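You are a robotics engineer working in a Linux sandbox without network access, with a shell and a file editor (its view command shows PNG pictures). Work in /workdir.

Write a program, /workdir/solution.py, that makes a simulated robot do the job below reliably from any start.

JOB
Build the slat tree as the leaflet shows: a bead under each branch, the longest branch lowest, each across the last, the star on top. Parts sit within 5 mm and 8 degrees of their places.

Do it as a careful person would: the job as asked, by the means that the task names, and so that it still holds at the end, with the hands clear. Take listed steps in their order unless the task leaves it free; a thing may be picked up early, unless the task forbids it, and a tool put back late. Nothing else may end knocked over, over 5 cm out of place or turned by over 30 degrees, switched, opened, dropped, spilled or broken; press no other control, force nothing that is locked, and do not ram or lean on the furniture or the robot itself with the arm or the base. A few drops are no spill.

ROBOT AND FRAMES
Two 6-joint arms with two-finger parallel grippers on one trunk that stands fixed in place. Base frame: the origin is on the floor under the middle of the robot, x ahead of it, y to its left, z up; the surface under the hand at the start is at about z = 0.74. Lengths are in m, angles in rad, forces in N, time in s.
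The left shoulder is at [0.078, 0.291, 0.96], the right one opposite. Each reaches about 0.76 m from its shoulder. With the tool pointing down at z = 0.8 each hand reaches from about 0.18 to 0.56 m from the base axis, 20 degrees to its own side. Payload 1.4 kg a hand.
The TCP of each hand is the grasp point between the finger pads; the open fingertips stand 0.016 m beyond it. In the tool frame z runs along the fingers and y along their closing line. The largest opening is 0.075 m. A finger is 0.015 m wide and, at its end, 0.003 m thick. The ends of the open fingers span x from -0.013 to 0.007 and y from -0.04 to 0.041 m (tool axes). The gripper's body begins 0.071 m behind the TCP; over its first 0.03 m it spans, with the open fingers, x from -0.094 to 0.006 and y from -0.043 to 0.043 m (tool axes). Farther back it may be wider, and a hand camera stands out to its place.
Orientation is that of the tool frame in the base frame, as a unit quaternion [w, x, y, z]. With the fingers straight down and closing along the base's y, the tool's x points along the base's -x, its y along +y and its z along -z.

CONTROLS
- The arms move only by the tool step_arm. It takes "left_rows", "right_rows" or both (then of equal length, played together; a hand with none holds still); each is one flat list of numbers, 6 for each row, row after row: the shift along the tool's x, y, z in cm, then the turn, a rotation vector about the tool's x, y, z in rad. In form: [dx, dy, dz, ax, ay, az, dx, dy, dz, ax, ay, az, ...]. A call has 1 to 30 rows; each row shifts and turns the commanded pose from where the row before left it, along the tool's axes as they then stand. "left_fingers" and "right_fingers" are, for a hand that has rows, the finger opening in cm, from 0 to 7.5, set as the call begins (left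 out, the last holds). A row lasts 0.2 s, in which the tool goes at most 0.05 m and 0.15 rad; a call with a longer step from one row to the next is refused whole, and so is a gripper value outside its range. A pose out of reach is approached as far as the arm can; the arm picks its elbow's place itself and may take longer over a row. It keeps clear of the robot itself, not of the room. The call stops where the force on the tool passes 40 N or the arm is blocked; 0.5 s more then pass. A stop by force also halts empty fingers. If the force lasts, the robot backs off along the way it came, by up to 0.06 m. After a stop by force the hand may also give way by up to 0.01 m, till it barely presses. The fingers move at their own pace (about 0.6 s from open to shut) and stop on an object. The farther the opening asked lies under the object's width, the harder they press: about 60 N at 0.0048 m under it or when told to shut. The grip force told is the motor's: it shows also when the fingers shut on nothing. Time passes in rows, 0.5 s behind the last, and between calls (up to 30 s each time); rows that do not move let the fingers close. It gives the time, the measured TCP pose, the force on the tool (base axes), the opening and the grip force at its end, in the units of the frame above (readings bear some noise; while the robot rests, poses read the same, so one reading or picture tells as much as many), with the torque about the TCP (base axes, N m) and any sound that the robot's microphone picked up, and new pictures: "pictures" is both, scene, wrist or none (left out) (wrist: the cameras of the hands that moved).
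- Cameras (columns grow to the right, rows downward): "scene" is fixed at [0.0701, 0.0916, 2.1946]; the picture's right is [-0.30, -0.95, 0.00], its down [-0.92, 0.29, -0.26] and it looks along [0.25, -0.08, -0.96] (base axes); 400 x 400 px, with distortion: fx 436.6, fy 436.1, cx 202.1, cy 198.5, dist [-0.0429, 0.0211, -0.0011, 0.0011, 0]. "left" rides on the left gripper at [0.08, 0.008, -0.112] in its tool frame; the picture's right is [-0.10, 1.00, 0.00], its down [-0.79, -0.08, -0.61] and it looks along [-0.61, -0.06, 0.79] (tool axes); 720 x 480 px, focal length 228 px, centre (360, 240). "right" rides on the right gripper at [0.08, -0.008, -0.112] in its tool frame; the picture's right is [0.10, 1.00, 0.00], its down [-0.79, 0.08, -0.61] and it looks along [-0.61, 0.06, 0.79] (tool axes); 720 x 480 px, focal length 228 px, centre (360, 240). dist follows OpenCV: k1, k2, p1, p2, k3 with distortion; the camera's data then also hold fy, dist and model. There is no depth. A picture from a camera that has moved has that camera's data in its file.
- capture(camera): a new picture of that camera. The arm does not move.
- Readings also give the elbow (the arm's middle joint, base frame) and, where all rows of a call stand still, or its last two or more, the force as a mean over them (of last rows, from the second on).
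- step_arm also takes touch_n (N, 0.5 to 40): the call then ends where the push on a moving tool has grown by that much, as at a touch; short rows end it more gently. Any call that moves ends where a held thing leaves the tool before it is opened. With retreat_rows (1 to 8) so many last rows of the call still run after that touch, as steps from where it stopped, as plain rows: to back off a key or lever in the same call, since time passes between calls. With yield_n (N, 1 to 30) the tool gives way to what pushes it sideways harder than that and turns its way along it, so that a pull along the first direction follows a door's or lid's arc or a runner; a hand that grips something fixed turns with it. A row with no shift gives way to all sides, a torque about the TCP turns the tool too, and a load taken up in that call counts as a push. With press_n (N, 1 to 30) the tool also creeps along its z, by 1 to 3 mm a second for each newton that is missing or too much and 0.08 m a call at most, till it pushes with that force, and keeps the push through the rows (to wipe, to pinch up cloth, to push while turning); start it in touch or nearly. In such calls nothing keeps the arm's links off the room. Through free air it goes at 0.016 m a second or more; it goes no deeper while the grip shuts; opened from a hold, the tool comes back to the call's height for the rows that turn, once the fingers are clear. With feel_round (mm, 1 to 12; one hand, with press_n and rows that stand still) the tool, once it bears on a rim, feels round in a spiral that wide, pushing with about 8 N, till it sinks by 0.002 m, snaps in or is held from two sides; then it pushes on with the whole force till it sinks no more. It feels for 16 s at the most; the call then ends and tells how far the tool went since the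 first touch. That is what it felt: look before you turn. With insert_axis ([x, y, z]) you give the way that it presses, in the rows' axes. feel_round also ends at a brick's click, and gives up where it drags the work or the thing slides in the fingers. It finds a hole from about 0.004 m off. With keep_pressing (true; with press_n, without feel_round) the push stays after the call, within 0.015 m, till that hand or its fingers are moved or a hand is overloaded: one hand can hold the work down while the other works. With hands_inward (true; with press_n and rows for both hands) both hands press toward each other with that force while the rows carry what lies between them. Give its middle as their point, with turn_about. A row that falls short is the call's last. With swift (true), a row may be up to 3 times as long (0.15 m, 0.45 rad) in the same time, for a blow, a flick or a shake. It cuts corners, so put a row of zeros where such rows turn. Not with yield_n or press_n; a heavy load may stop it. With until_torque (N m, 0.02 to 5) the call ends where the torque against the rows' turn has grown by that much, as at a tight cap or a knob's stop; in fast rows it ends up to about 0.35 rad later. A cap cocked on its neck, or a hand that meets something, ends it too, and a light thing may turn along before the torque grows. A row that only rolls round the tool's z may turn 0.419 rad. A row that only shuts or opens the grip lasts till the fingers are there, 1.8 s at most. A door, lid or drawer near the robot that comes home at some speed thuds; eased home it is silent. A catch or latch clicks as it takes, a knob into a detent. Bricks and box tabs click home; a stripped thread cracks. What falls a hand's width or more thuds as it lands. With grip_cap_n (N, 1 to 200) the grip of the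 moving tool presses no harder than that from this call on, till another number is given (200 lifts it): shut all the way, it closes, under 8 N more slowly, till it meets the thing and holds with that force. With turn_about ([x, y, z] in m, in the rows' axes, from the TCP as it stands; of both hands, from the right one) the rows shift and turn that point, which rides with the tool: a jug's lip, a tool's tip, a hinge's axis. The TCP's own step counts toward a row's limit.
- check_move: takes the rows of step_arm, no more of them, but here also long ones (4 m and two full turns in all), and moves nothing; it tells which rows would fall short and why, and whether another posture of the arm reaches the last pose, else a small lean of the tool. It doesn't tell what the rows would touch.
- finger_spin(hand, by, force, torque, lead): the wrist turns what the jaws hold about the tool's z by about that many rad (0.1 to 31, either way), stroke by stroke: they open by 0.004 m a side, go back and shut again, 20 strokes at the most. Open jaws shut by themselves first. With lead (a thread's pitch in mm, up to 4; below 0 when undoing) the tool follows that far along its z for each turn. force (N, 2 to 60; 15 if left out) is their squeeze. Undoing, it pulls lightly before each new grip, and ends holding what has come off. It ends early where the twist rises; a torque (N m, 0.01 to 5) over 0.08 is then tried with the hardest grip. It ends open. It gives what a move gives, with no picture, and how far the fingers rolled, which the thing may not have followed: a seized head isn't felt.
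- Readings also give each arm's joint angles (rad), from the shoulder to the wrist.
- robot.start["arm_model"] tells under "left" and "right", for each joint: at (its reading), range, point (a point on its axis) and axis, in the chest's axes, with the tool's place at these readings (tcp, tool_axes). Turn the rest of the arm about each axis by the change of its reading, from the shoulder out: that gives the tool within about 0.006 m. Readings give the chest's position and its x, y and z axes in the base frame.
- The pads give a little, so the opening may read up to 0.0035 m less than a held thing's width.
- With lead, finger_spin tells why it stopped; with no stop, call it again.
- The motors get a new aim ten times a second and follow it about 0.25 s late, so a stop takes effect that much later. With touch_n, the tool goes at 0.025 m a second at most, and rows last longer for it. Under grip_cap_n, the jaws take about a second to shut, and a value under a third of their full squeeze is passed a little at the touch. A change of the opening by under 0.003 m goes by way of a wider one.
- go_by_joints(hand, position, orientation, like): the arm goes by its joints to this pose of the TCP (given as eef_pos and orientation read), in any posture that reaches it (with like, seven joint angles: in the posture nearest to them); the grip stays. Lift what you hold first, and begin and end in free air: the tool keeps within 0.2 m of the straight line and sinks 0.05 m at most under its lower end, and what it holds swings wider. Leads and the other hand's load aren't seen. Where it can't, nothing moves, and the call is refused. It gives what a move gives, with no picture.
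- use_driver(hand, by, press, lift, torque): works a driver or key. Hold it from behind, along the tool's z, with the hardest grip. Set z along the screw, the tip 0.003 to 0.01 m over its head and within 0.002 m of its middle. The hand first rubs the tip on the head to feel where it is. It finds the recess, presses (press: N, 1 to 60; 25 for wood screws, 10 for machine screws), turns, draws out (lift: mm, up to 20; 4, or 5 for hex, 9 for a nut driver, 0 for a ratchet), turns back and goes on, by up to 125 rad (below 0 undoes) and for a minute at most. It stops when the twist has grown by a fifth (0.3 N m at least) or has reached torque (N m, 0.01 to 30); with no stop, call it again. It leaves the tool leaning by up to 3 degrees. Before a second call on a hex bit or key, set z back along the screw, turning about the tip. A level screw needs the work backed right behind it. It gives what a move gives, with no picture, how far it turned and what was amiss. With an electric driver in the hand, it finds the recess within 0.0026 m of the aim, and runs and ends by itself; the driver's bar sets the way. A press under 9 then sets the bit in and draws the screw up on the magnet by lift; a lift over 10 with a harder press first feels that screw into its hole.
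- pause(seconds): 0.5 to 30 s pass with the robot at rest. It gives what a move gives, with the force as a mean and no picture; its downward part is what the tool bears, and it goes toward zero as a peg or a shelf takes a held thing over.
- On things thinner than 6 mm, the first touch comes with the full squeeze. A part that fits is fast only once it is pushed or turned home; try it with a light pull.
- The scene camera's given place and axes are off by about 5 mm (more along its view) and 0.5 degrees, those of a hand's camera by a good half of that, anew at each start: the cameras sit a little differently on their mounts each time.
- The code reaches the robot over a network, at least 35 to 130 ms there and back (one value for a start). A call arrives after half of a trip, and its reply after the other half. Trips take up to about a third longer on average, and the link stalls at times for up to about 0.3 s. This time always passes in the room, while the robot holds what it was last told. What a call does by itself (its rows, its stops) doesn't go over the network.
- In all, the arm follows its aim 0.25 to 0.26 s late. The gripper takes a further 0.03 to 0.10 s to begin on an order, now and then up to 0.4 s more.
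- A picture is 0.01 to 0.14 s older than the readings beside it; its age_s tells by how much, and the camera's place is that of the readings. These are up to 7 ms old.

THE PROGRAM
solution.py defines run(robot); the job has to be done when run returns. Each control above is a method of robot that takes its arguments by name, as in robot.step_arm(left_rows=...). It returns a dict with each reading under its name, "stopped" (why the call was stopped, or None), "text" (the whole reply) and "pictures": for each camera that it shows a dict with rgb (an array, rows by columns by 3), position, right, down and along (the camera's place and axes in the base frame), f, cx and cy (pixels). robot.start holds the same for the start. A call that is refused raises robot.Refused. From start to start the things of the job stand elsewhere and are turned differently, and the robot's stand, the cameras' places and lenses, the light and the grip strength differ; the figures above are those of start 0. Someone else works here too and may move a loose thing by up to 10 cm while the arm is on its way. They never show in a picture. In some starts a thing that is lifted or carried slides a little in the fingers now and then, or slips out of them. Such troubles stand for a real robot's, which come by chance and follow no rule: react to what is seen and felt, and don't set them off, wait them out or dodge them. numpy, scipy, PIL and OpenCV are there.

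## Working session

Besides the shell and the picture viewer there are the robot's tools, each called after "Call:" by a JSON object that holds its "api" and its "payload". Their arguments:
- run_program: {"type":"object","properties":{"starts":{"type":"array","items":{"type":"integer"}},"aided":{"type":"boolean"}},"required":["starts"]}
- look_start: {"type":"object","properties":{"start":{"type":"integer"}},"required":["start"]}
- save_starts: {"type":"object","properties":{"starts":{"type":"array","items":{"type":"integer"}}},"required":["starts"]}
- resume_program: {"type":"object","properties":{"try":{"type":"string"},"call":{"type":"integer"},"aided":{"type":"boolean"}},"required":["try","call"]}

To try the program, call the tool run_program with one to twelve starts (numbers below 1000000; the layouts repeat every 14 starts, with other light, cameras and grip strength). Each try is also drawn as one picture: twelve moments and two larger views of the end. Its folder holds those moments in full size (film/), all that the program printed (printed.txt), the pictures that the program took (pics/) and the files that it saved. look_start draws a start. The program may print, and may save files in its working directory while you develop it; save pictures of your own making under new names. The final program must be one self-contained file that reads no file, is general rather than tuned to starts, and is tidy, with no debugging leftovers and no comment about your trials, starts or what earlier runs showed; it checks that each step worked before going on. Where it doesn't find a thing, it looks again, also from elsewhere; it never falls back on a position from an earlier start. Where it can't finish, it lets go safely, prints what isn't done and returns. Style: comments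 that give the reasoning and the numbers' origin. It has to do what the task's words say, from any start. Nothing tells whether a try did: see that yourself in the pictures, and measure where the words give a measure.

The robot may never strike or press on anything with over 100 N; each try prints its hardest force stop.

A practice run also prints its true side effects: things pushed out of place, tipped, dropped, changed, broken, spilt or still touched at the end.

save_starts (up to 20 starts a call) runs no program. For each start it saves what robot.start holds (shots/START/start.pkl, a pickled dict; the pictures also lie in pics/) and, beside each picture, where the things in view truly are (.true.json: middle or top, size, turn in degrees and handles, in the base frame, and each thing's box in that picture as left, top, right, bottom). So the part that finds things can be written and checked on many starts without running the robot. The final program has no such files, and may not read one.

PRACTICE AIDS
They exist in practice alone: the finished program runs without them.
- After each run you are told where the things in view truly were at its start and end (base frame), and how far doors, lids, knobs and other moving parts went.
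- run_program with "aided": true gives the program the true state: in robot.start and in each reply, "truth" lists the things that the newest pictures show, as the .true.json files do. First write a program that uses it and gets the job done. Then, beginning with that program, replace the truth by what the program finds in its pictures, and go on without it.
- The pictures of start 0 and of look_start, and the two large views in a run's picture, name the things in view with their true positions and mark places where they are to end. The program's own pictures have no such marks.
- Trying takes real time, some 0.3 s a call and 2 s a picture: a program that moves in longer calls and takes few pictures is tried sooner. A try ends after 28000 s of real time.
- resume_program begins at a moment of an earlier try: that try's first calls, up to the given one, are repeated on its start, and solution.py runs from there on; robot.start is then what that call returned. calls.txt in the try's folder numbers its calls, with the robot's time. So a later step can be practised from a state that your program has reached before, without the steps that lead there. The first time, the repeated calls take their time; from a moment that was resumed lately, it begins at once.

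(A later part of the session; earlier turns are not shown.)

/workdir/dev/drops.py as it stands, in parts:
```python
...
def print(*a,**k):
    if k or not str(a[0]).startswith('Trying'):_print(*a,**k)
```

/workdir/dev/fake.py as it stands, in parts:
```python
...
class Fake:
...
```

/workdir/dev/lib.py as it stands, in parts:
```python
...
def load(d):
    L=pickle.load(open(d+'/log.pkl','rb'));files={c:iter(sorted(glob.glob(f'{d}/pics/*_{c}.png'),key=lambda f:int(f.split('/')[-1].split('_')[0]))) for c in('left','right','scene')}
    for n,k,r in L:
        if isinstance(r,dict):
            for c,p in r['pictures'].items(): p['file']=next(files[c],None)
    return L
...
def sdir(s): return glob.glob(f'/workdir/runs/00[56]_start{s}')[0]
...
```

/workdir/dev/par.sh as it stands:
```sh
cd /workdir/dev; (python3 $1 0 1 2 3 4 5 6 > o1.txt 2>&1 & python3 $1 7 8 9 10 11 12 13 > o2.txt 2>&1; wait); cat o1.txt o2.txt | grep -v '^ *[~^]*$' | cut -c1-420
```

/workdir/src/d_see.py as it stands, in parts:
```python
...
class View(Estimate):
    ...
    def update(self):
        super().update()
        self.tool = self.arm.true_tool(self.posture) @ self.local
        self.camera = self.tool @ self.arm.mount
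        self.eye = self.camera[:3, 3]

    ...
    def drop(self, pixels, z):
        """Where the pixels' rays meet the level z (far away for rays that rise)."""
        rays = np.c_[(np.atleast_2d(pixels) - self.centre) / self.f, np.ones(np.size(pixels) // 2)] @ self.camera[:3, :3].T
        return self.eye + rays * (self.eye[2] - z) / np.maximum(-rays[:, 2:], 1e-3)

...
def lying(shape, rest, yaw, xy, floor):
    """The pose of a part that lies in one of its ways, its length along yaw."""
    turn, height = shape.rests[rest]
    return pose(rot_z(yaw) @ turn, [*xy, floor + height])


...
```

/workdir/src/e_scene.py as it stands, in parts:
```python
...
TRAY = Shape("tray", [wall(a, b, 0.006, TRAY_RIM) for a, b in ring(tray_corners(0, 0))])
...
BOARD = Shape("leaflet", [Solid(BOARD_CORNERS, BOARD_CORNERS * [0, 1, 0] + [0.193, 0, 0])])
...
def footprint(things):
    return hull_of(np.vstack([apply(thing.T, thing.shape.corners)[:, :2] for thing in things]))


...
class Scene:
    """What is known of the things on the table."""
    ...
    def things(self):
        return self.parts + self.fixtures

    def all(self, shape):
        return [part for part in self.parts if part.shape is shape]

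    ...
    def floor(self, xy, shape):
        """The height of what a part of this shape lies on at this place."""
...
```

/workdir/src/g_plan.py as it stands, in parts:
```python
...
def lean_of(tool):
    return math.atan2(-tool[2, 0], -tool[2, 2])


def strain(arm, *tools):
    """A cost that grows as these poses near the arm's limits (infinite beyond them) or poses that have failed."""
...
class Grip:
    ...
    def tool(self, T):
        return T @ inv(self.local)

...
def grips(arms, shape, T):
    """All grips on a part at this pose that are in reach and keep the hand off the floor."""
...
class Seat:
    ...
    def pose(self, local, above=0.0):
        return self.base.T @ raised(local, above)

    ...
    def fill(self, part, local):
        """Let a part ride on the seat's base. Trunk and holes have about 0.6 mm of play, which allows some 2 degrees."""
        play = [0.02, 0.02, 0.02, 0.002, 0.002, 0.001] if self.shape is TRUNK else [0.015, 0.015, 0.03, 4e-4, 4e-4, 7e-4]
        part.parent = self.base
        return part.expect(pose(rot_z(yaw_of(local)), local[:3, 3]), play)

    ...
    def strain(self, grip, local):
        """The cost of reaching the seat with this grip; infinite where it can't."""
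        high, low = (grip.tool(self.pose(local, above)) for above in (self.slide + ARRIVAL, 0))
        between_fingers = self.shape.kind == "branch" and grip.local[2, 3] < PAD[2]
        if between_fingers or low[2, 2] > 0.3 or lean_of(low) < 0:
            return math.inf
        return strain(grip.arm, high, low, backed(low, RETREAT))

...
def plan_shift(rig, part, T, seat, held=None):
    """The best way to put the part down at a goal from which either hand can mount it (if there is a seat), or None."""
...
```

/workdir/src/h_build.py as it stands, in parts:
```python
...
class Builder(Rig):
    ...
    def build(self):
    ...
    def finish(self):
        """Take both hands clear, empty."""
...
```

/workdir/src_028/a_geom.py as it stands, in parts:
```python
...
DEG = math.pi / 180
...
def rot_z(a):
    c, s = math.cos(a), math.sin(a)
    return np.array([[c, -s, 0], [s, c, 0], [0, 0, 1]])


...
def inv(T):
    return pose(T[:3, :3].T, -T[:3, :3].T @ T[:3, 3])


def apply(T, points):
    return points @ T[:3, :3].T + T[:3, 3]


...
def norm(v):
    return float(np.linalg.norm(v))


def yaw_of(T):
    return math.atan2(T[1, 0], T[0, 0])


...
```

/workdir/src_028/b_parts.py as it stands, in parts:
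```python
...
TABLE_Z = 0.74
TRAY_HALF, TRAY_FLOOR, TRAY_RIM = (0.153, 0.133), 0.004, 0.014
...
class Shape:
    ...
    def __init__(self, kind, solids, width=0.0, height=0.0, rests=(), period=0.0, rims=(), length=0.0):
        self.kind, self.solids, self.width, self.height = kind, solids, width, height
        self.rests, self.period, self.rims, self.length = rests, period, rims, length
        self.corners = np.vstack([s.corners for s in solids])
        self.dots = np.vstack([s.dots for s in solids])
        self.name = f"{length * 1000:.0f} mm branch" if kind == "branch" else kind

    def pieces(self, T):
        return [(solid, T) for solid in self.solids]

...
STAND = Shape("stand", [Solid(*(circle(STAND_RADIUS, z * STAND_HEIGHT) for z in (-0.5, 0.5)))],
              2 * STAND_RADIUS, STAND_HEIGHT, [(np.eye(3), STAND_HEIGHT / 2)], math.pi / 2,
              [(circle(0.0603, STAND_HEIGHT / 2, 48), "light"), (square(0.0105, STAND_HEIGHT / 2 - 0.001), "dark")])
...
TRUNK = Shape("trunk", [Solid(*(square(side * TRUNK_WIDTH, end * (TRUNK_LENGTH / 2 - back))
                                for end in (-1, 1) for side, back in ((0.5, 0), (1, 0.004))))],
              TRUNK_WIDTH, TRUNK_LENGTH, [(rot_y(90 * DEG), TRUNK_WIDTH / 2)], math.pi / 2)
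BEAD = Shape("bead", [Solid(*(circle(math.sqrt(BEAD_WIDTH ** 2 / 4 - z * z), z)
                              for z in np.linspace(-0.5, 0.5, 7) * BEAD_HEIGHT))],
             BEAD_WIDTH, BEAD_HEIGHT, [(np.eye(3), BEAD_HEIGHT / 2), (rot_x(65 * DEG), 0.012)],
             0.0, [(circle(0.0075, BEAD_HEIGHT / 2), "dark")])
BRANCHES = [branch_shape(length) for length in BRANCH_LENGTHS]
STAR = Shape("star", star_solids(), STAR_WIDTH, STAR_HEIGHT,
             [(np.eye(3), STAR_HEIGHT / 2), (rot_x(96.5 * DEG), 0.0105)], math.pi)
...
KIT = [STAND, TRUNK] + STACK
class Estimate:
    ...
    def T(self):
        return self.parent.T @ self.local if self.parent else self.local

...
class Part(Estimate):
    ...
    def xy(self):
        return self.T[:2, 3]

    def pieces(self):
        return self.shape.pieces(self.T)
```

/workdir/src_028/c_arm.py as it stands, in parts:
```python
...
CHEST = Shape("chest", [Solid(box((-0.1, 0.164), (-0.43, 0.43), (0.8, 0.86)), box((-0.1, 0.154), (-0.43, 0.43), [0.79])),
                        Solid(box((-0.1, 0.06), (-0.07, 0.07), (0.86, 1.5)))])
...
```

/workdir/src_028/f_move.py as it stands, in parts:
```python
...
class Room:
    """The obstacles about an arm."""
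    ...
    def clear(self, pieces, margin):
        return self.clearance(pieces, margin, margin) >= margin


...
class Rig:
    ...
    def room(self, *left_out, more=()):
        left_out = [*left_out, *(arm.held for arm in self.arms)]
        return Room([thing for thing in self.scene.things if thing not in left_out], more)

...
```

```bash
cd /workdir/dev; sed -i 's/wrap(/math.remainder(/; /pickle.dump/d' v3.py; bash par.sh v3.py 2>&1 | grep -v "no truth" | cut -c1-130; cat > syn.py <<'EOF'
"""Dry run on made-up layouts."""
from fake import *
import fake,lib
def layout(seed):
    r=np.random.default_rng(seed);S=Scene();ox,oy=r.uniform(-.1,.11),r.uniform(-.13,.1)
    S.trays=[pose(rot_z(r.normal()*2*DEG),[.445+ox+r.normal()*.015,oy+sd*r.uniform(.3,.35),TABLE_Z]) for sd in(1,-1)]
    S.fixtures=[Part(TRAY,T) for T in S.trays]+[Part(BOARD,pose(rot_z(r.normal()*7*DEG),[.69+ox+r.normal()*.02,oy+r.normal()*.03,TABLE_Z])),Part(CHEST,np.eye(4))]
    for sh in [STAND,TRUNK]+BRANCHES+[BEAD]*7+[STAR]:
        sd=1 if sh.kind=='branch' else -1;tray=S.trays[sd<0];inside=r.uniform()<.45
        for n in range(9999):
            yaw=r.uniform(0,6.28)
            if sh is STAND:xy=np.array([r.uniform(.35,.55),oy+r.uniform(-.07,.07)])
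            elif sh is TRUNK:xy=apply(tray,np.array([0,r.choice([.095,r.uniform(-.1,.1)],p=[.8,.2]),0]))[:2];yaw=yaw_of(tray)
            elif inside and n<300:xy=apply(tray,np.r_[r.uniform(-1,1,2)*TRAY_HALF,0])[:2];yaw=yaw if r.uniform()<.5 else yaw_of(tray)+math.pi/2
            else:xy=np.array([r.uniform(.25+ox,.77),oy+sd*r.uniform(-.08,.56)])
            if min(norm(xy-[.078,y]) for y in(.291,-.291))>.68 or xy[0]<.15:continue
            p=Part(sh,lying(sh,0,yaw,xy,S.floor(xy,sh)))
            b=apply(inv(S.fixtures[2].T),p.T[:3,3])
            if b[0]>0 and abs(b[1])<.21:continue
            if (not S.parts or Room(S.parts).clear(p.pieces(),.02) and norm(xy-S.parts[0].xy)>.07) and Room(S.fixtures[:2]).clear(p.pieces(),.001) and Room(S.fixtures[2:]).clear(p.pieces(),.02):break
        S.parts.append(p)
    S.area=footprint(S.things[:-1]);return S
class Syn(Dry):
    def survey(s):
        c=pickle.load(open(f'/workdir/dev/cal{s.layout%14}.pkl','rb'))
        for a,x in zip(s.arms,c['x']):a.x=x;a.update()
        s.scene=layout(s.layout)
    def lose(s,part,xy):
        if sys._getframe(1).f_code.co_name=='push':s.scene.parts.remove(part)
def make(s):
    R=Fake(load(sdir(s%14))[0][2]);B=Syn(R);R.rig=B;B.layout=s;lib.MAX_MISHAPS=3;B.search=lambda *a:0;return B
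def LOG(*a):
    if a[0] in('push','clear','NO WATCH'):print(*a[:2],end='; ',flush=True)
lib.LOG=LOG
if __name__=='__main__':
  for s in map(int,sys.argv[1:]):
    B=make(s);t=time.time();print(s,end=': ');B.build();B.finish();print('TREE',len(B.tree),f'{time.time()-t:.0f}s',[(p.T[:3,3],round(yaw_of(p.T)/DEG)) for p in B.scene.all(KIT[len(B.tree)]) if p not in B.tree]+[B.tree[0].xy] if len(B.tree)<17 else '',flush=True)
EOF
(python3 syn.py $(seq 100 129) > s1.txt 2>&1 &  python3 syn.py $(seq 130 159) > s2.txt 2>&1; wait) > /dev/null 2>&1 &
sleep 330; cat s1.txt s2.txt | sed 's/ mm branch//g' | cut -c1-260
```

```text
0 16s n 17 shift [ 0.011 -0.462 -0.017] chest 0.0 4 rot -0.12 scale 1.0011 max [0.657 0.877 0.474] agree 0.71 twist [0.059 0.082 0
1 16s n 17 shift [-0.149  0.573 -0.017] chest 0.0 4 rot -0.05 scale 1.0010 max [0.577 0.715 0.358] agree 0.65 twist [0.057 0.076 0
2 14s n 16 shift [ 0.52  -0.668 -0.014] chest 0.0 4 rot -0.27 scale 0.9995 max [0.598 0.52  0.505] agree 0.61 twist [0.062 0.08  0
3 14s n 17 shift [-0.068  0.361 -0.045] chest 0.0 4 rot -0.14 scale 1.0000 max [0.598 0.532 0.622] agree 0.61 twist [0.06  0.087 0
4 15s n 17 shift [ 0.209  0.096 -0.008] chest 0.0 4 rot -0.12 scale 1.0008 max [0.509 0.709 0.463] agree 0.64 twist [0.058 0.068 0
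5 14s n 17 shift [-0.291 -0.661  0.001] chest 0.0 4 rot -0.04 scale 1.0011 max [0.566 0.893 0.359] agree 0.67 twist [0.061 0.08  0
6 16s n 17 shift [-0.121  0.313 -0.012] chest 0.0 4 rot -0.03 scale 1.0005 max [0.584 0.611 0.445] agree 0.69 twist [0.055 0.068 0
7 16s n 17 shift [ 0.455 -0.375 -0.005] chest 0.0 4 rot -0.18 scale 1.0009 max [0.561 1.634 0.55 ] agree 0.55 twist [0.076 0.08  0
8 15s n 17 shift [-0.005 -0.09  -0.006] chest 0.0 4 rot 0.05 scale 1.0008 max [0.439 0.711 0.497] agree 0.64 twist [0.053 0.073 0.
9 12s n 17 shift [-0.065  0.234 -0.008] chest 0.0 4 rot 0.08 scale 1.0008 max [0.49  0.615 0.451] agree 0.69 twist [0.066 0.041 0.
10 14s n 17 shift [-0.54   0.453 -0.011] chest 0.0 4 rot -0.06 scale 1.0020 max [0.617 1.017 0.346] agree 0.65 twist [0.051 0.076 
11 14s n 17 shift [-0.016  0.516 -0.006] chest 0.0 4 rot 0.12 scale 1.0007 max [0.406 0.902 0.267] agree 0.64 twist [0.059 0.049 0
12 15s n 17 shift [-0.002 -0.497 -0.018] chest 0.0 4 rot 0.08 scale 1.0016 max [0.536 0.659 0.321] agree 0.70 twist [0.053 0.08  0
13 16s n 17 shift [-0.45  -0.369 -0.007] chest 0.0 4 rot 0.00 scale 1.0002 max [0.539 0.694 0.504] agree 0.66 twist [0.062 0.074 0
100: push 158; push 114; push 48; push 48; TREE 17 44s 
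101: push 114; TREE 17 27s 
102: push 70; TREE 17 25s 
103: push 70; TREE 17 35s 
104: push 158; push 114; TREE 17 23s 
105: push 48; TREE 17 28s 
106: push 158; push 92; Trying again: the left hand can't reach a pose
Trying again: no 92 is to be seen
Trying again: no 92 is to be seen
TREE 11 40s [array([ 0.36 , -0.091])]
107: push 114; TREE 17 35s 
108: push 70; TREE 17 27s 
109: NO WATCH; push 70; TREE 17 30s 
130: TREE 17 46s 
131: push 136; push 92; push bead; TREE 17 29s 
132: push 70; push 70; push 70; push 70; push 70; push 70; push 70; push 70; push 70; push 70; push 70; push 70; push 70; push 70; push 70; push 70; push 70; push 70; push 70; push 70; push 70; push 70; push 70; push 70; push 70; push 70; push 70; push 70; pus
```

```bash
cd /workdir/dev; sleep 570; cat s1.txt s2.txt | wc -l
```

```text
46
```

```bash
cd /workdir/dev; sleep 500; cat s1.txt s2.txt | wc -l;  cat s1.txt s2.txt | sed 's/ mm branch//g; s/Trying again: //g' | sed -E 's/(push [0-9a-z]+; )\1{3,}/\1xMANY; /' | grep -v -E "^[0-9]+: (push [0-9a-z]+; )*TREE 17" | cut -c1-400
```

```text
50
106: push 158; push 92; the left hand can't reach a pose
no 92 is to be seen
no 92 is to be seen
TREE 11 40s [array([ 0.36 , -0.091])]
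109: NO WATCH; push 70; TREE 17 30s 
112: push 92; push 70; xMANY; TREE 13 350s [(array([0.272, 0.548, 0.746]), 6), array([0.509, 0.132])]
114: clear 92; push 136; TREE 17 37s 
116: NO WATCH; push 48; TREE 17 28s 
117: push 158; xMANY; TREE 5 458s [(array([0.334, 0.389, 0.746]), 18), array([ 0.526, -0.038])]
132: push 70; xMANY; TREE 13 274s [(array([0.453, 0.299, 0.75 ]), 87), array([0.547, 0.069])]
134: NO WATCH; push 114; push 92; TREE 17 28s 
137: clear 92; clear 136; no hand gets at the 180
no hand gets at the 180
no hand gets at the 180
TREE 3 50s [(array([0.725, 0.147, 0.746]), -78), array([ 0.452, -0.112])]
144: push 136; the left hand can't reach a pose
no 136 is to be seen
no 136 is to be seen
TREE 7 18s [array([ 0.363, -0.074])]
152: push 158; xMANY; 
```

```bash
cd /workdir/dev; pkill -f syn.py; sed -i "s/lib.MAX_MISHAPS=3;B.search/lib.MAX_MISHAPS=3;lib.MAX_STEPS=70;B.search/" syn.py; cat > g2.py <<'EOF'
from syn import *
def at(s,n):
    B=make(s);B.survey();B.tree=B.scene.all(STAND)
    while len(B.tree)<n:
        seat=B.seat();p=[p for p in B.scene.all(seat.shape) if p not in B.tree][0]
        B.tree.append(seat.fill(p,seat.locals[-1 if len(B.tree)==3 and at.alt else 0]))
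    return B
at.alt=0
if __name__=='__main__':
  for s,n in((112,13),(117,5),(132,13),(152,5)):
    for at.alt in(0,1):
        B=at(s,n);seat=B.seat();p=[p for p in B.scene.all(seat.shape) if p not in B.tree][0]
        print(s,'stand',B.tree[0].xy,'seat yaw',round(yaw_of(seat.pose(seat.locals[0]))/DEG)%180,'part',p.xy,round(yaw_of(p.T)/DEG))
        for arm in B.arms:
            T=lying(p.shape,0,0,[.42,.3*arm.side],TABLE_Z);G=grips([arm],p.shape,T)
            o=sorted((round(seat.strain(g,l),2),round(lean_of(g.tool(T))/DEG),round(seat.drop(g,l,B.room(p)),3)) for g in G for l in seat.locals if seat.strain(g,l)<9)
            print('  ',arm.name,[tuple(map(float,x)) for x in o[:12:2]])
        print('  shift',plan_shift(B,p,p.T,seat) is not None)
EOF
python3 g2.py
```

```text
112 stand [0.509 0.132] seat yaw 78 part [0.635 0.541] 6
   left []
   right []
  shift False
112 stand [0.509 0.132] seat yaw 168 part [0.635 0.541] 6
   left [(0.08, 47.0, 0.0), (0.09, 42.0, 0.0), (0.17, 28.0, 0.0)]
   right []
  shift True
117 stand [ 0.526 -0.038] seat yaw 91 part [0.395 0.434] 18
   left []
   right []
  shift False
117 stand [ 0.526 -0.038] seat yaw 1 part [0.395 0.434] 18
   left [(0.14, 52.0, 0.0), (0.2, 47.0, 0.0), (0.24, 47.0, 0.0), (0.36, 47.0, 0.0), (1.8, 42.0, 0.0)]
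   right [(0.1, 52.0, 0.0), (0.13, 47.0, 0.0), (0.14, 47.0, 0.0), (0.19, 47.0, 0.0), (0.36, 42.0, 0.0), (0.57, 36.0, 0.0)]
  shift True
132 stand [0.547 0.069] seat yaw 164 part [0.309 0.307] 87
   left [(0.08, 52.0, 0.0), (0.14, 42.0, 0.0)]
   right []
  shift True
132 stand [0.547 0.069] seat yaw 74 part [0.309 0.307] 87
   left []
   right [(1.98, 52.0, 0.0)]
  shift False
152 stand [ 0.525 -0.113] seat yaw 12 part [0.389 0.225] 41
   left []
   right [(0.09, 42.0, 0.0), (0.09, 42.0, 0.0), (0.1, 47.0, 0.0), (0.11, 36.0, 0.0), (0.11, 47.0, 0.0), (0.12, 52.0, 0.0)]
  shift True
152 stand [ 0.525 -0.113] seat yaw 102 part [0.389 0.225] 41
   left [(1.67, 52.0, 0.0)]
   right []
  shift False
```

```bash
cd /workdir; wc -l src/*; cat build.sh
```

```text
   137 src/a_geom.py
   128 src/b_parts.py
   246 src/c_arm.py
   386 src/d_see.py
   230 src/e_scene.py
   275 src/f_move.py
   361 src/g_plan.py
   435 src/h_build.py
  2198 total
#!/bin/bash
# build.sh [dev files...]: src + dev extras -> solution.py
cd /workdir; cat src/*.py "$@" > solution.py; python3 -m py_compile solution.py
```

```bash
cd /workdir; cat src/g_plan.py
```

```text
# ---------------------------------------------------------------- planning

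PAD = np.array([-0.002, 0, 0.008])  # the middle of the pads' last 15 mm, in tool axes
FLOOR_GAP = 0.002  # under the fingertips at a grip
LIFT = 0.016  # straight up from the table: clears a tray's rim
ARRIVAL, HOVER = 0.02, 0.007  # between a part and the tip or hole, when it arrives and when it is lined up
RELEASE, RETREAT = 0.012, 0.045  # how far the fingers open, and then draw back, at the tree
MAX_DROP = 0.072  # a part may slide down the trunk's last bit: from under a hand's width it lands softly
LEANS = np.array([-40, -28, -15, 0, 15, 28, 36, 42, 47, 52, 58, 64]) * DEG


def pinches(shape, T):
    """Where two fingers can hold a part: middle, closing line (its own axes) and width."""
    x, y, z = np.eye(3)
    if shape is BEAD:
        level = math.atan2(T[2, 0], -T[2, 1])
        turns = np.arange(0, 180, 15) * DEG if abs(T[2, 2]) > 0.97 else [level]
        return [(0 * z, rot_z(turn) @ x, BEAD_WIDTH) for turn in turns]
    if shape is STAR:  # on its faces, clear of the socket, or on its two side points
        return [(0.008 * z, y, STAR_WIDTH), (0.011 * z, x, 0.055)]
    if shape is TRUNK:
        return [(along * z, line, TRUNK_WIDTH) for along in np.linspace(-0.04, 0.04, 5) for line in (x, y)]
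    # Held 28 mm from its hole, a branch keeps the trunk clear of the gripper's body.
    end = shape.length / 2 - BRANCH_POINT - 0.006
    return [(side * along * x, y, BRANCH_WIDTH) for along in {min(end, 0.028), min(end, 0.05), end} for side in (-1, 1)]


def symmetries(shape):
    """The turns that leave a part looking the same."""
    flips = [np.eye(3)] if shape is STAR else [np.eye(3), rot_x(math.pi)]
    return [pose(rot_z(turn) @ flip) for flip in flips for turn in np.arange(0, 6.28, shape.period or 15 * DEG)]


def raised(T, by):
    return shifted(T, by * UP)


def backed(tool, by):
    return shifted(tool, -by * tool[:3, 2])


def lean_of(tool):
    return math.atan2(-tool[2, 0], -tool[2, 2])


def strain(arm, *tools):
    """A cost that grows as these poses near the arm's limits (infinite beyond them) or poses that have failed."""
    cost = 0
    for tool in tools:
        room = arm.motors_for(tool)[1]
        if room < 0.025:
            return math.inf
        failures = sum(norm((tool - T) * [0.1, 0.1, 0.1, 1]) < 0.025 for T in arm.failed)  # 25 mm or 10 degrees
        cost = max(cost, 0.08 / room + 0.3 * failures)
    return cost


class Grip:
    """A way for an arm to hold a part; local is the part's pose in tool axes."""

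    def __init__(self, arm, shape, local, width, cost=0.0):
        self.arm, self.shape, self.local, self.width, self.cost = arm, shape, local, width, cost

    def tool(self, T):
        return T @ inv(self.local)

    def slid(self, local):
        return Grip(self.arm, self.shape, local, self.width)

    def closed(self, T):
        """The grip that has come about with the tool where it is: the pads have squared and centred the part."""
        spin = math.remainder(math.atan2(self.local[1, 1], self.local[1, 0]), math.pi / 2)  # a bead's axes may lie any way
        return self.slid(pose(self.local[:3, :3] @ rot_z(spin), (inv(self.arm.tool) @ T)[:3, 3] * [1, 0, 1]))

    def rise(self, T):
        """How much higher the fingers have to be to clear what the part lies on; infinite if the camera is too low."""
        tool, floor = self.tool(T), apply(T, self.shape.corners)[:, 2].min()
        rise = max(0, floor + FLOOR_GAP - lowest(finger_pieces(tool, self.width + 0.01)))
        return rise if lowest(body_pieces(tool)) + rise > TABLE_Z + TRAY_FLOOR + 0.004 else math.inf

    def squeeze(self, opening):
        """A cost for fingers that pass the part closely."""
        return 40 * max(0, self.width + 0.02 - opening)

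    def approach(self, T):
        """The tool's poses on its way to the part, the grip last."""
        tool = raised(self.tool(T), min(self.rise(T), 0.004))
        return [backed(raised(tool, LIFT), 0.04 if self.shape is STAR else 0.025), raised(tool, LIFT), tool]

    def opening(self, T, room):
        """The widest opening with which the hand gets at the part past its neighbours, or None."""
        way = self.approach(T)
        if (strain(self.arm, *way) < math.inf and room.clear(self.arm.links(way[-1]), 0.015)
                and room.clear(finger_pieces(way[-1], self.width), 0.0015)  # or they would pinch a tray's rim too
                and all(room.clear(body_pieces(tool), 0.006) for tool in way[::-1])):
            for spare in (0.022, 0.015, 0.009):
                opening = min(self.width + spare, OPEN)
                if all(room.clear(finger_pieces(tool, opening), margin)
                       for tool, margin in zip(way[::-1], (spare / 6, spare / 6, 0.006))):
                    return opening
        return None


def grips(arms, shape, T):
    """All grips on a part at this pose that are in reach and keep the hand off the floor."""
    found = []
    for (middle, line, width), sign in product(pinches(shape, T), (-1, 1)):
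        across = sign * T[:3, :3] @ line
        if abs(across[2]) > 0.5:
            continue
        level = rot_z(math.atan2(-across[0], across[1])) @ rot_x(math.asin(across[2]))
        for lean in LEANS:
            R = level @ hand_axes(0, lean)
            tool = pose(R, apply(T, middle) - R @ PAD)
            costs = {arm: strain(arm, tool) for arm in arms}
            rise = Grip(None, shape, inv(tool) @ T, width).rise(T) if min(costs.values()) < math.inf else math.inf
            if rise < 0.008:  # half of the pads' length
                found += [Grip(arm, shape, inv(raised(tool, rise)) @ T, width, cost + 10 * norm(middle) + 10 * width)
                          for arm, cost in costs.items() if cost < math.inf]
    return found


class Seat:
    """A part's place in the tree: its poses there, and how far it slides along the trunk to get there."""

    def __init__(self, base, shape, height, slide, turns):
        self.base, self.shape, self.slide = base, shape, slide
        self.locals = [pose(rot_z(turn), height * UP) @ S for turn in turns for S in symmetries(shape)]
        self.known = {}

    def pose(self, local, above=0.0):
        return self.base.T @ raised(local, above)

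    def lean(self, local, above):
        """How far that pose is off the plumb line through the stand's hole."""
        foot = apply(self.base.T, (STAND_DEPTH - self.base.shape.height) / 2 * UP)
        return (self.pose(local, above)[:3, 3] - foot) * [1, 1, 0]

    def fill(self, part, local):
        """Let a part ride on the seat's base. Trunk and holes have about 0.6 mm of play, which allows some 2 degrees."""
        play = [0.02, 0.02, 0.02, 0.002, 0.002, 0.001] if self.shape is TRUNK else [0.015, 0.015, 0.03, 4e-4, 4e-4, 7e-4]
        part.parent = self.base
        return part.expect(pose(rot_z(yaw_of(local)), local[:3, 3]), play)

    def recall(self, method, grip, local, *more):
        """Many grips end in the same hand pose; each of these is worked out only once."""
        key = method, grip.arm, *grip.tool(local).round(3).flat
            self.known[key] = method(grip, local, *more)

    def strain(self, grip, local):
        """The cost of reaching the seat with this grip; infinite where it can't."""
        high, low = (grip.tool(self.pose(local, above)) for above in (self.slide + ARRIVAL, 0))
        between_fingers = self.shape.kind == "branch" and grip.local[2, 3] < PAD[2]
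        if between_fingers or low[2, 2] > 0.3 or lean_of(low) < 0:
            return math.inf
        return strain(grip.arm, high, low, backed(low, RETREAT))

    def drop(self, grip, local, room):
        """How far above the seat the hand has to let go; infinite where that is too far."""
        reached = math.inf
        for above in np.linspace(self.slide + HOVER, 0, 2 + int(self.slide / 0.008)):
            tool = grip.tool(self.pose(local, above))
            fingers = finger_pieces(tool, grip.width + RELEASE)
            rest = body_pieces(tool) + hand_pieces(backed(tool, RETREAT), grip.width + RELEASE) + grip.arm.links(tool)
            if not (room.clear(fingers, 0.0005) and room.clear(rest, 0.004) and lowest(rest) > TABLE_Z + 0.01):
                break
            reached = above
        allowed = 0 if self.shape in (TRUNK, STAR) else min(max(self.slide - 0.025, 0), MAX_DROP)
        return reached if reached <= allowed else math.inf


Plan = namedtuple("Plan", "cost part grip goal")


def cheapest(plans):
    return min(filter(None, plans), key=lambda plan: plan.cost, default=None)


def first(plans):
    return next(filter(None, plans), None)


def plan_mount(rig, part, T, seat, held=None):
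    """The best way to take the part from pose T into the tree, or None; the goal is its pose on the seat's base."""
    room = rig.room(part)
    options = []
    for grip, local in product([held] if held else grips(rig.arms, part.shape, T), seat.locals):
        cost = seat.recall(seat.strain, grip, local)
        if cost < (2.0 if held else 1.0):  # leaves some degrees for lining up
            options.append((grip.cost + cost + abs(lean_of(grip.tool(seat.pose(local))) - 45 * DEG), grip, local))
    openings, best = {held: OPEN}, Plan(math.inf, part, None, None)
    for cost, grip, local in sorted(options, key=lambda option: option[0]):
        if cost > best.cost - 0.2:
            break
        if openings.get(grip, True):
            cost += 3 * seat.recall(seat.drop, grip, local, room)
            if cost < best.cost and grip not in openings:
                openings[grip] = grip.opening(T, room)
            if openings.get(grip):
                best = cheapest([best, Plan(cost + grip.squeeze(openings[grip]), part, grip, local)])
    return best if best.grip else None


def open_grips(arms, shape, T, room):
    """The grips that get past the neighbours, each with its cost, about the cheapest first."""
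    for grip in sorted(grips(arms, shape, T), key=lambda grip: grip.cost):
        opening = grip.opening(T, room)
        if opening:
            yield grip, grip.cost + grip.squeeze(opening)


def free_poses(rig, part, due):
    """Poses to put a part down in, with either side up: random ones clear of the other things, at last where it lay."""
    scene, shape, random = rig.scene, part.shape, np.random.default_rng(0)
    stand = scene.all(STAND)[0]
    rooms = rig.room(part), rig.room(part, stand)
    flips = [S for S in symmetries(shape) if S[0, 0] > 0.999]
    for n in range(3000):
        # On the stand's rim a bead lies high enough for a flat grip, which takes it all down the trunk.
        high = due and shape is BEAD and n % 2
        xy = stand.xy + 0.044 * rot_z(random.uniform(0, 6.28))[:2, 0] if high else random.uniform((0.25, -0.5), (0.62, 0.5))
        T = lying(shape, n % 2 if shape is STAR else 0, random.uniform(0, 6.28), xy, scene.floor(xy, shape))
        if scene.on_table(xy) and rooms[high].clear(shape.pieces(T), 0.015):
            yield [T @ S for S in flips]
    yield [T for T in part.lay_at if part.parent and rooms[0].clear(shape.core.pieces(T), 0)]


def plan_shift(rig, part, T, seat, held=None):
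    """The best way to put the part down at a goal from which either hand can mount it (if there is a seat), or None."""
    def put_downs():
        for goals in free_poses(rig, part, bool(seat)) if takes else ():
            options = [Plan(cost + strain(grip.arm, grip.tool(goal)) + norm(goal[:2, 3] - T[:2, 3]), part, grip, goal)
                       for (grip, cost), goal in product(takes, goals) if grip.tool(goal)[2, 2] < 0]
            for plan in sorted(options, key=lambda plan: plan.cost)[:3]:
                opening = plan.grip.rise(plan.goal) < 0.004 and plan.grip.opening(plan.goal, room)
                if opening:
                    yield plan._replace(cost=plan.cost + plan.grip.squeeze(opening))
                    break

    room = rig.room(part)
    takes = [(held, 0)] if held else list(islice(open_grips(rig.arms, part.shape, T, room), 24))
    if not seat:
        return first(put_downs())
    pairs = ((plan, plan_mount(rig, part, plan.goal, seat)) for plan in islice(put_downs(), 80))
    return cheapest(islice((plan._replace(cost=plan.cost + onward.cost) for plan, onward in pairs if onward), 6))


def plan_put(rig, arm, seat=None):
    """A way to put down what a hand holds; if the part has slid so that there is none, one for the grip as it was taken."""
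    part = arm.held
    return first(plan_shift(rig, part, part.T, goal, grip)
                 for grip in (arm.taken.slid(part.local), arm.taken) for goal in dict.fromkeys([seat, None]))


def perch(tool):
    """Where the fingertips wait before and after a push."""
    return backed(raised(tool, HOVER), ARRIVAL)


def tips(arms, shape, T, point, sink):
    """Poses, as grips, that set a corner of the shut fingertips at a point, or into a hole there; the best first."""
    found = []
    for yaw, lean, roll in product(np.arange(0, 360, 15) * DEG, np.arange(25, 61, 5) * DEG, np.arange(0, 360, 20) * DEG):
        R = hand_axes(yaw, lean) @ rot_z(roll)
        corner, *sides = FINGER_LINE[[3, 1, 4] if R[2, 0] < 0 else [4, 3, 5]] * [1, 0, 1] @ R.T
        slope = min((side - corner)[2] / norm(side - corner) for side in sides)
        if slope > 0.33:
            tool = pose(R, point - corner - sink * 0.007 * slope * UP)  # in a hole it sinks by about 7 mm times this sine
            found += [Grip(arm, shape, inv(tool) @ T, 0, strain(arm, tool, perch(tool)) - 3 * slope) for arm in arms]
    return sorted((tip for tip in found if tip.cost < math.inf), key=lambda tip: tip.cost)


def passable(tip, way, room, margin=0.002):
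    """A part's poses on a way, as far as the shut hand can follow them, and come and leave there."""
    def free(T):
        return all(strain(tip.arm, tool) < math.inf and lowest(body_pieces(tool)) > TABLE_Z + 0.014
                   and room.clear(finger_pieces(tool, SHUT), margin)
                   and room.clear(body_pieces(tool) + tip.arm.links(tool), 0.006)
                   for tool in (tip.tool(T), perch(tip.tool(T))))

    return list(takewhile(free, way))


def drag_gap(shape, T, room):
    """The distance that a pushed part's core keeps from other things: 8 mm, or less if it starts near them."""
    return np.clip(room.clearance(shape.core.pieces(T)) - 0.002, 0, 0.008)


def drag_way(rig, shape, T, room, longest):
    """The poses on the best free way over the table to a place where the part can be gripped."""
    gap = drag_gap(shape, T, room)
    queue, tried, best = [(0, [(0, 0)])], set(), []
    while queue and queue[0][0] < longest:
        length, cells = heapq.heappop(queue)
        if cells[-1] not in tried:
            tried.add(cells[-1])
            way = [shifted(T, rot_z(yaw_of(T)) @ [*cell, 0] * 0.012) for cell in cells]
            if length and not (rig.scene.on_table(way[-1][:2, 3], 0) and room.clear(shape.core.pieces(way[-1]), gap)):
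                continue
            for _, cost in islice(open_grips(rig.arms, shape, way[-1], room), 3 * (length > 0.02)):
                if length + 0.1 * max(0, cost - 1.1) < longest:  # an easy grip is worth some centimetres more
                    longest, best = length + 0.1 * max(0, cost - 1.1), way
            for step in product((-1, 0, 1), repeat=2):
                heapq.heappush(queue, (length + 0.012 * norm(step), cells + [tuple(np.add(cells[-1], step))]))
    return best


def plan_drag(rig, part):
    """For a part that no hand can grip: a pull by its hole toward a better place (the goal is its way), or None."""
    shape, T, room = part.shape, part.T, rig.room(part)
    hooks = tips(rig.arms, shape, T, T[:3, 3] + shape.height / 2 * UP, True) if shape.rims and abs(T[2, 2]) > 0.7 else []
    margins = 0.002, -0.001  # if need be, the fingers use the millimetre by which a rim is taken too thick
    hooks = [hook for hook in hooks if passable(hook, [T], room, margins[-1])]
    way = drag_way(rig, shape, T, room, 0.6)[:22] if hooks else []  # over 0.25 m, it turns by a few degrees only
    best = Plan(0, part, None, [T])
    for margin, hook in product(margins, hooks):
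        if passable(hook, way[len(best.goal):][:1], room, margin):
            best = max(best, Plan(hook.cost, part, hook, passable(hook, way, room, margin)), key=lambda plan: len(plan.goal))
    return best if best.grip else None


def plan_push(rig, part, spot, ahead, shift):
    """A push that comes at a slat's side along ahead and shifts this spot on its middle line, or None."""
    T, room, itself = part.T, rig.room(part), Room([part])
    for behind in (0.014, 0.02, 0.026):  # a leaning finger meets the top edge some 10 mm before its tip would
        way = [T] + between(T, shifted(T, shift + (behind - 0.01) * ahead), 0.012)
        for tip in tips(rig.arms, part.shape, T, spot - (part.shape.width / 2 + behind) * ahead, False):
            if itself.clear(hand_pieces(tip.tool(T), SHUT), 0.002) and len(passable(tip, way, room)) == len(way):
                return Plan(tip.cost, part, tip, way)
    return None


def plan_turn(rig, part):
    """For a long part that can't be dragged either: a push at one end that swings it to a better place, or None."""
    shape, T, room = part.shape, part.T, rig.room(part)
    half = T[:3, 2] * TRUNK_LENGTH / 2 if shape is TRUNK else T[:3, 0] * shape.length / 2
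    gap, itself = drag_gap(shape, T, room), Room([part])
    for angle, end in product(np.array([35, -35, 25, -25, 15, -15]) * DEG, (half, -half) if half.any() else ()):
        # Pushed three quarters of the way out, a slat turns about a point halfway out on its other side.
        spot, pivot = T[:3, 3] + 0.75 * end, T[:3, 3] - 0.5 * end
        swings = [pose(rot_z(share * angle), pivot) @ pose(p=-pivot) for share in np.linspace(0.2, 1, 5)]
        if all(room.clear(shape.core.pieces(S @ T), gap) for S in swings) and drag_way(rig, shape, swings[-1] @ T, room, 0.1):
            plan = plan_push(rig, part, spot, np.sign(angle) * np.cross(UP, end) / norm(end), apply(swings[-1], spot) - spot)
            if plan:
                return plan
    return None


def plan_shove(rig, part):
    """For a part on its side: a push near its top toward free room, which also lays a branch or bead flat; or None."""
    shape, T, room = part.shape, part.T, rig.room(part)
    turns = {BEAD: (0, 180, 30, 210, -30, 150), STAR: range(0, 360, 30), TRUNK: ()}.get(shape, (0, 180))
    size = shape.height if shape is STAR else shape.width
    sides = [rot_z(yaw_of(T) + turn * DEG)[:, 1] for turn in turns if abs(T[2, 2]) < 0.7]
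    sides.sort(key=lambda side: -room.clearance(shape.pieces(shifted(T, 0.025 * side))))
    spots = (T[:3, 3] + shape.width / 4 * UP + (0.75 * shape.width - size / 2) * side for side in sides)
    return first(plan_push(rig, part, spot, side, 0.75 * size * side) for spot, side in zip(spots, sides))
```

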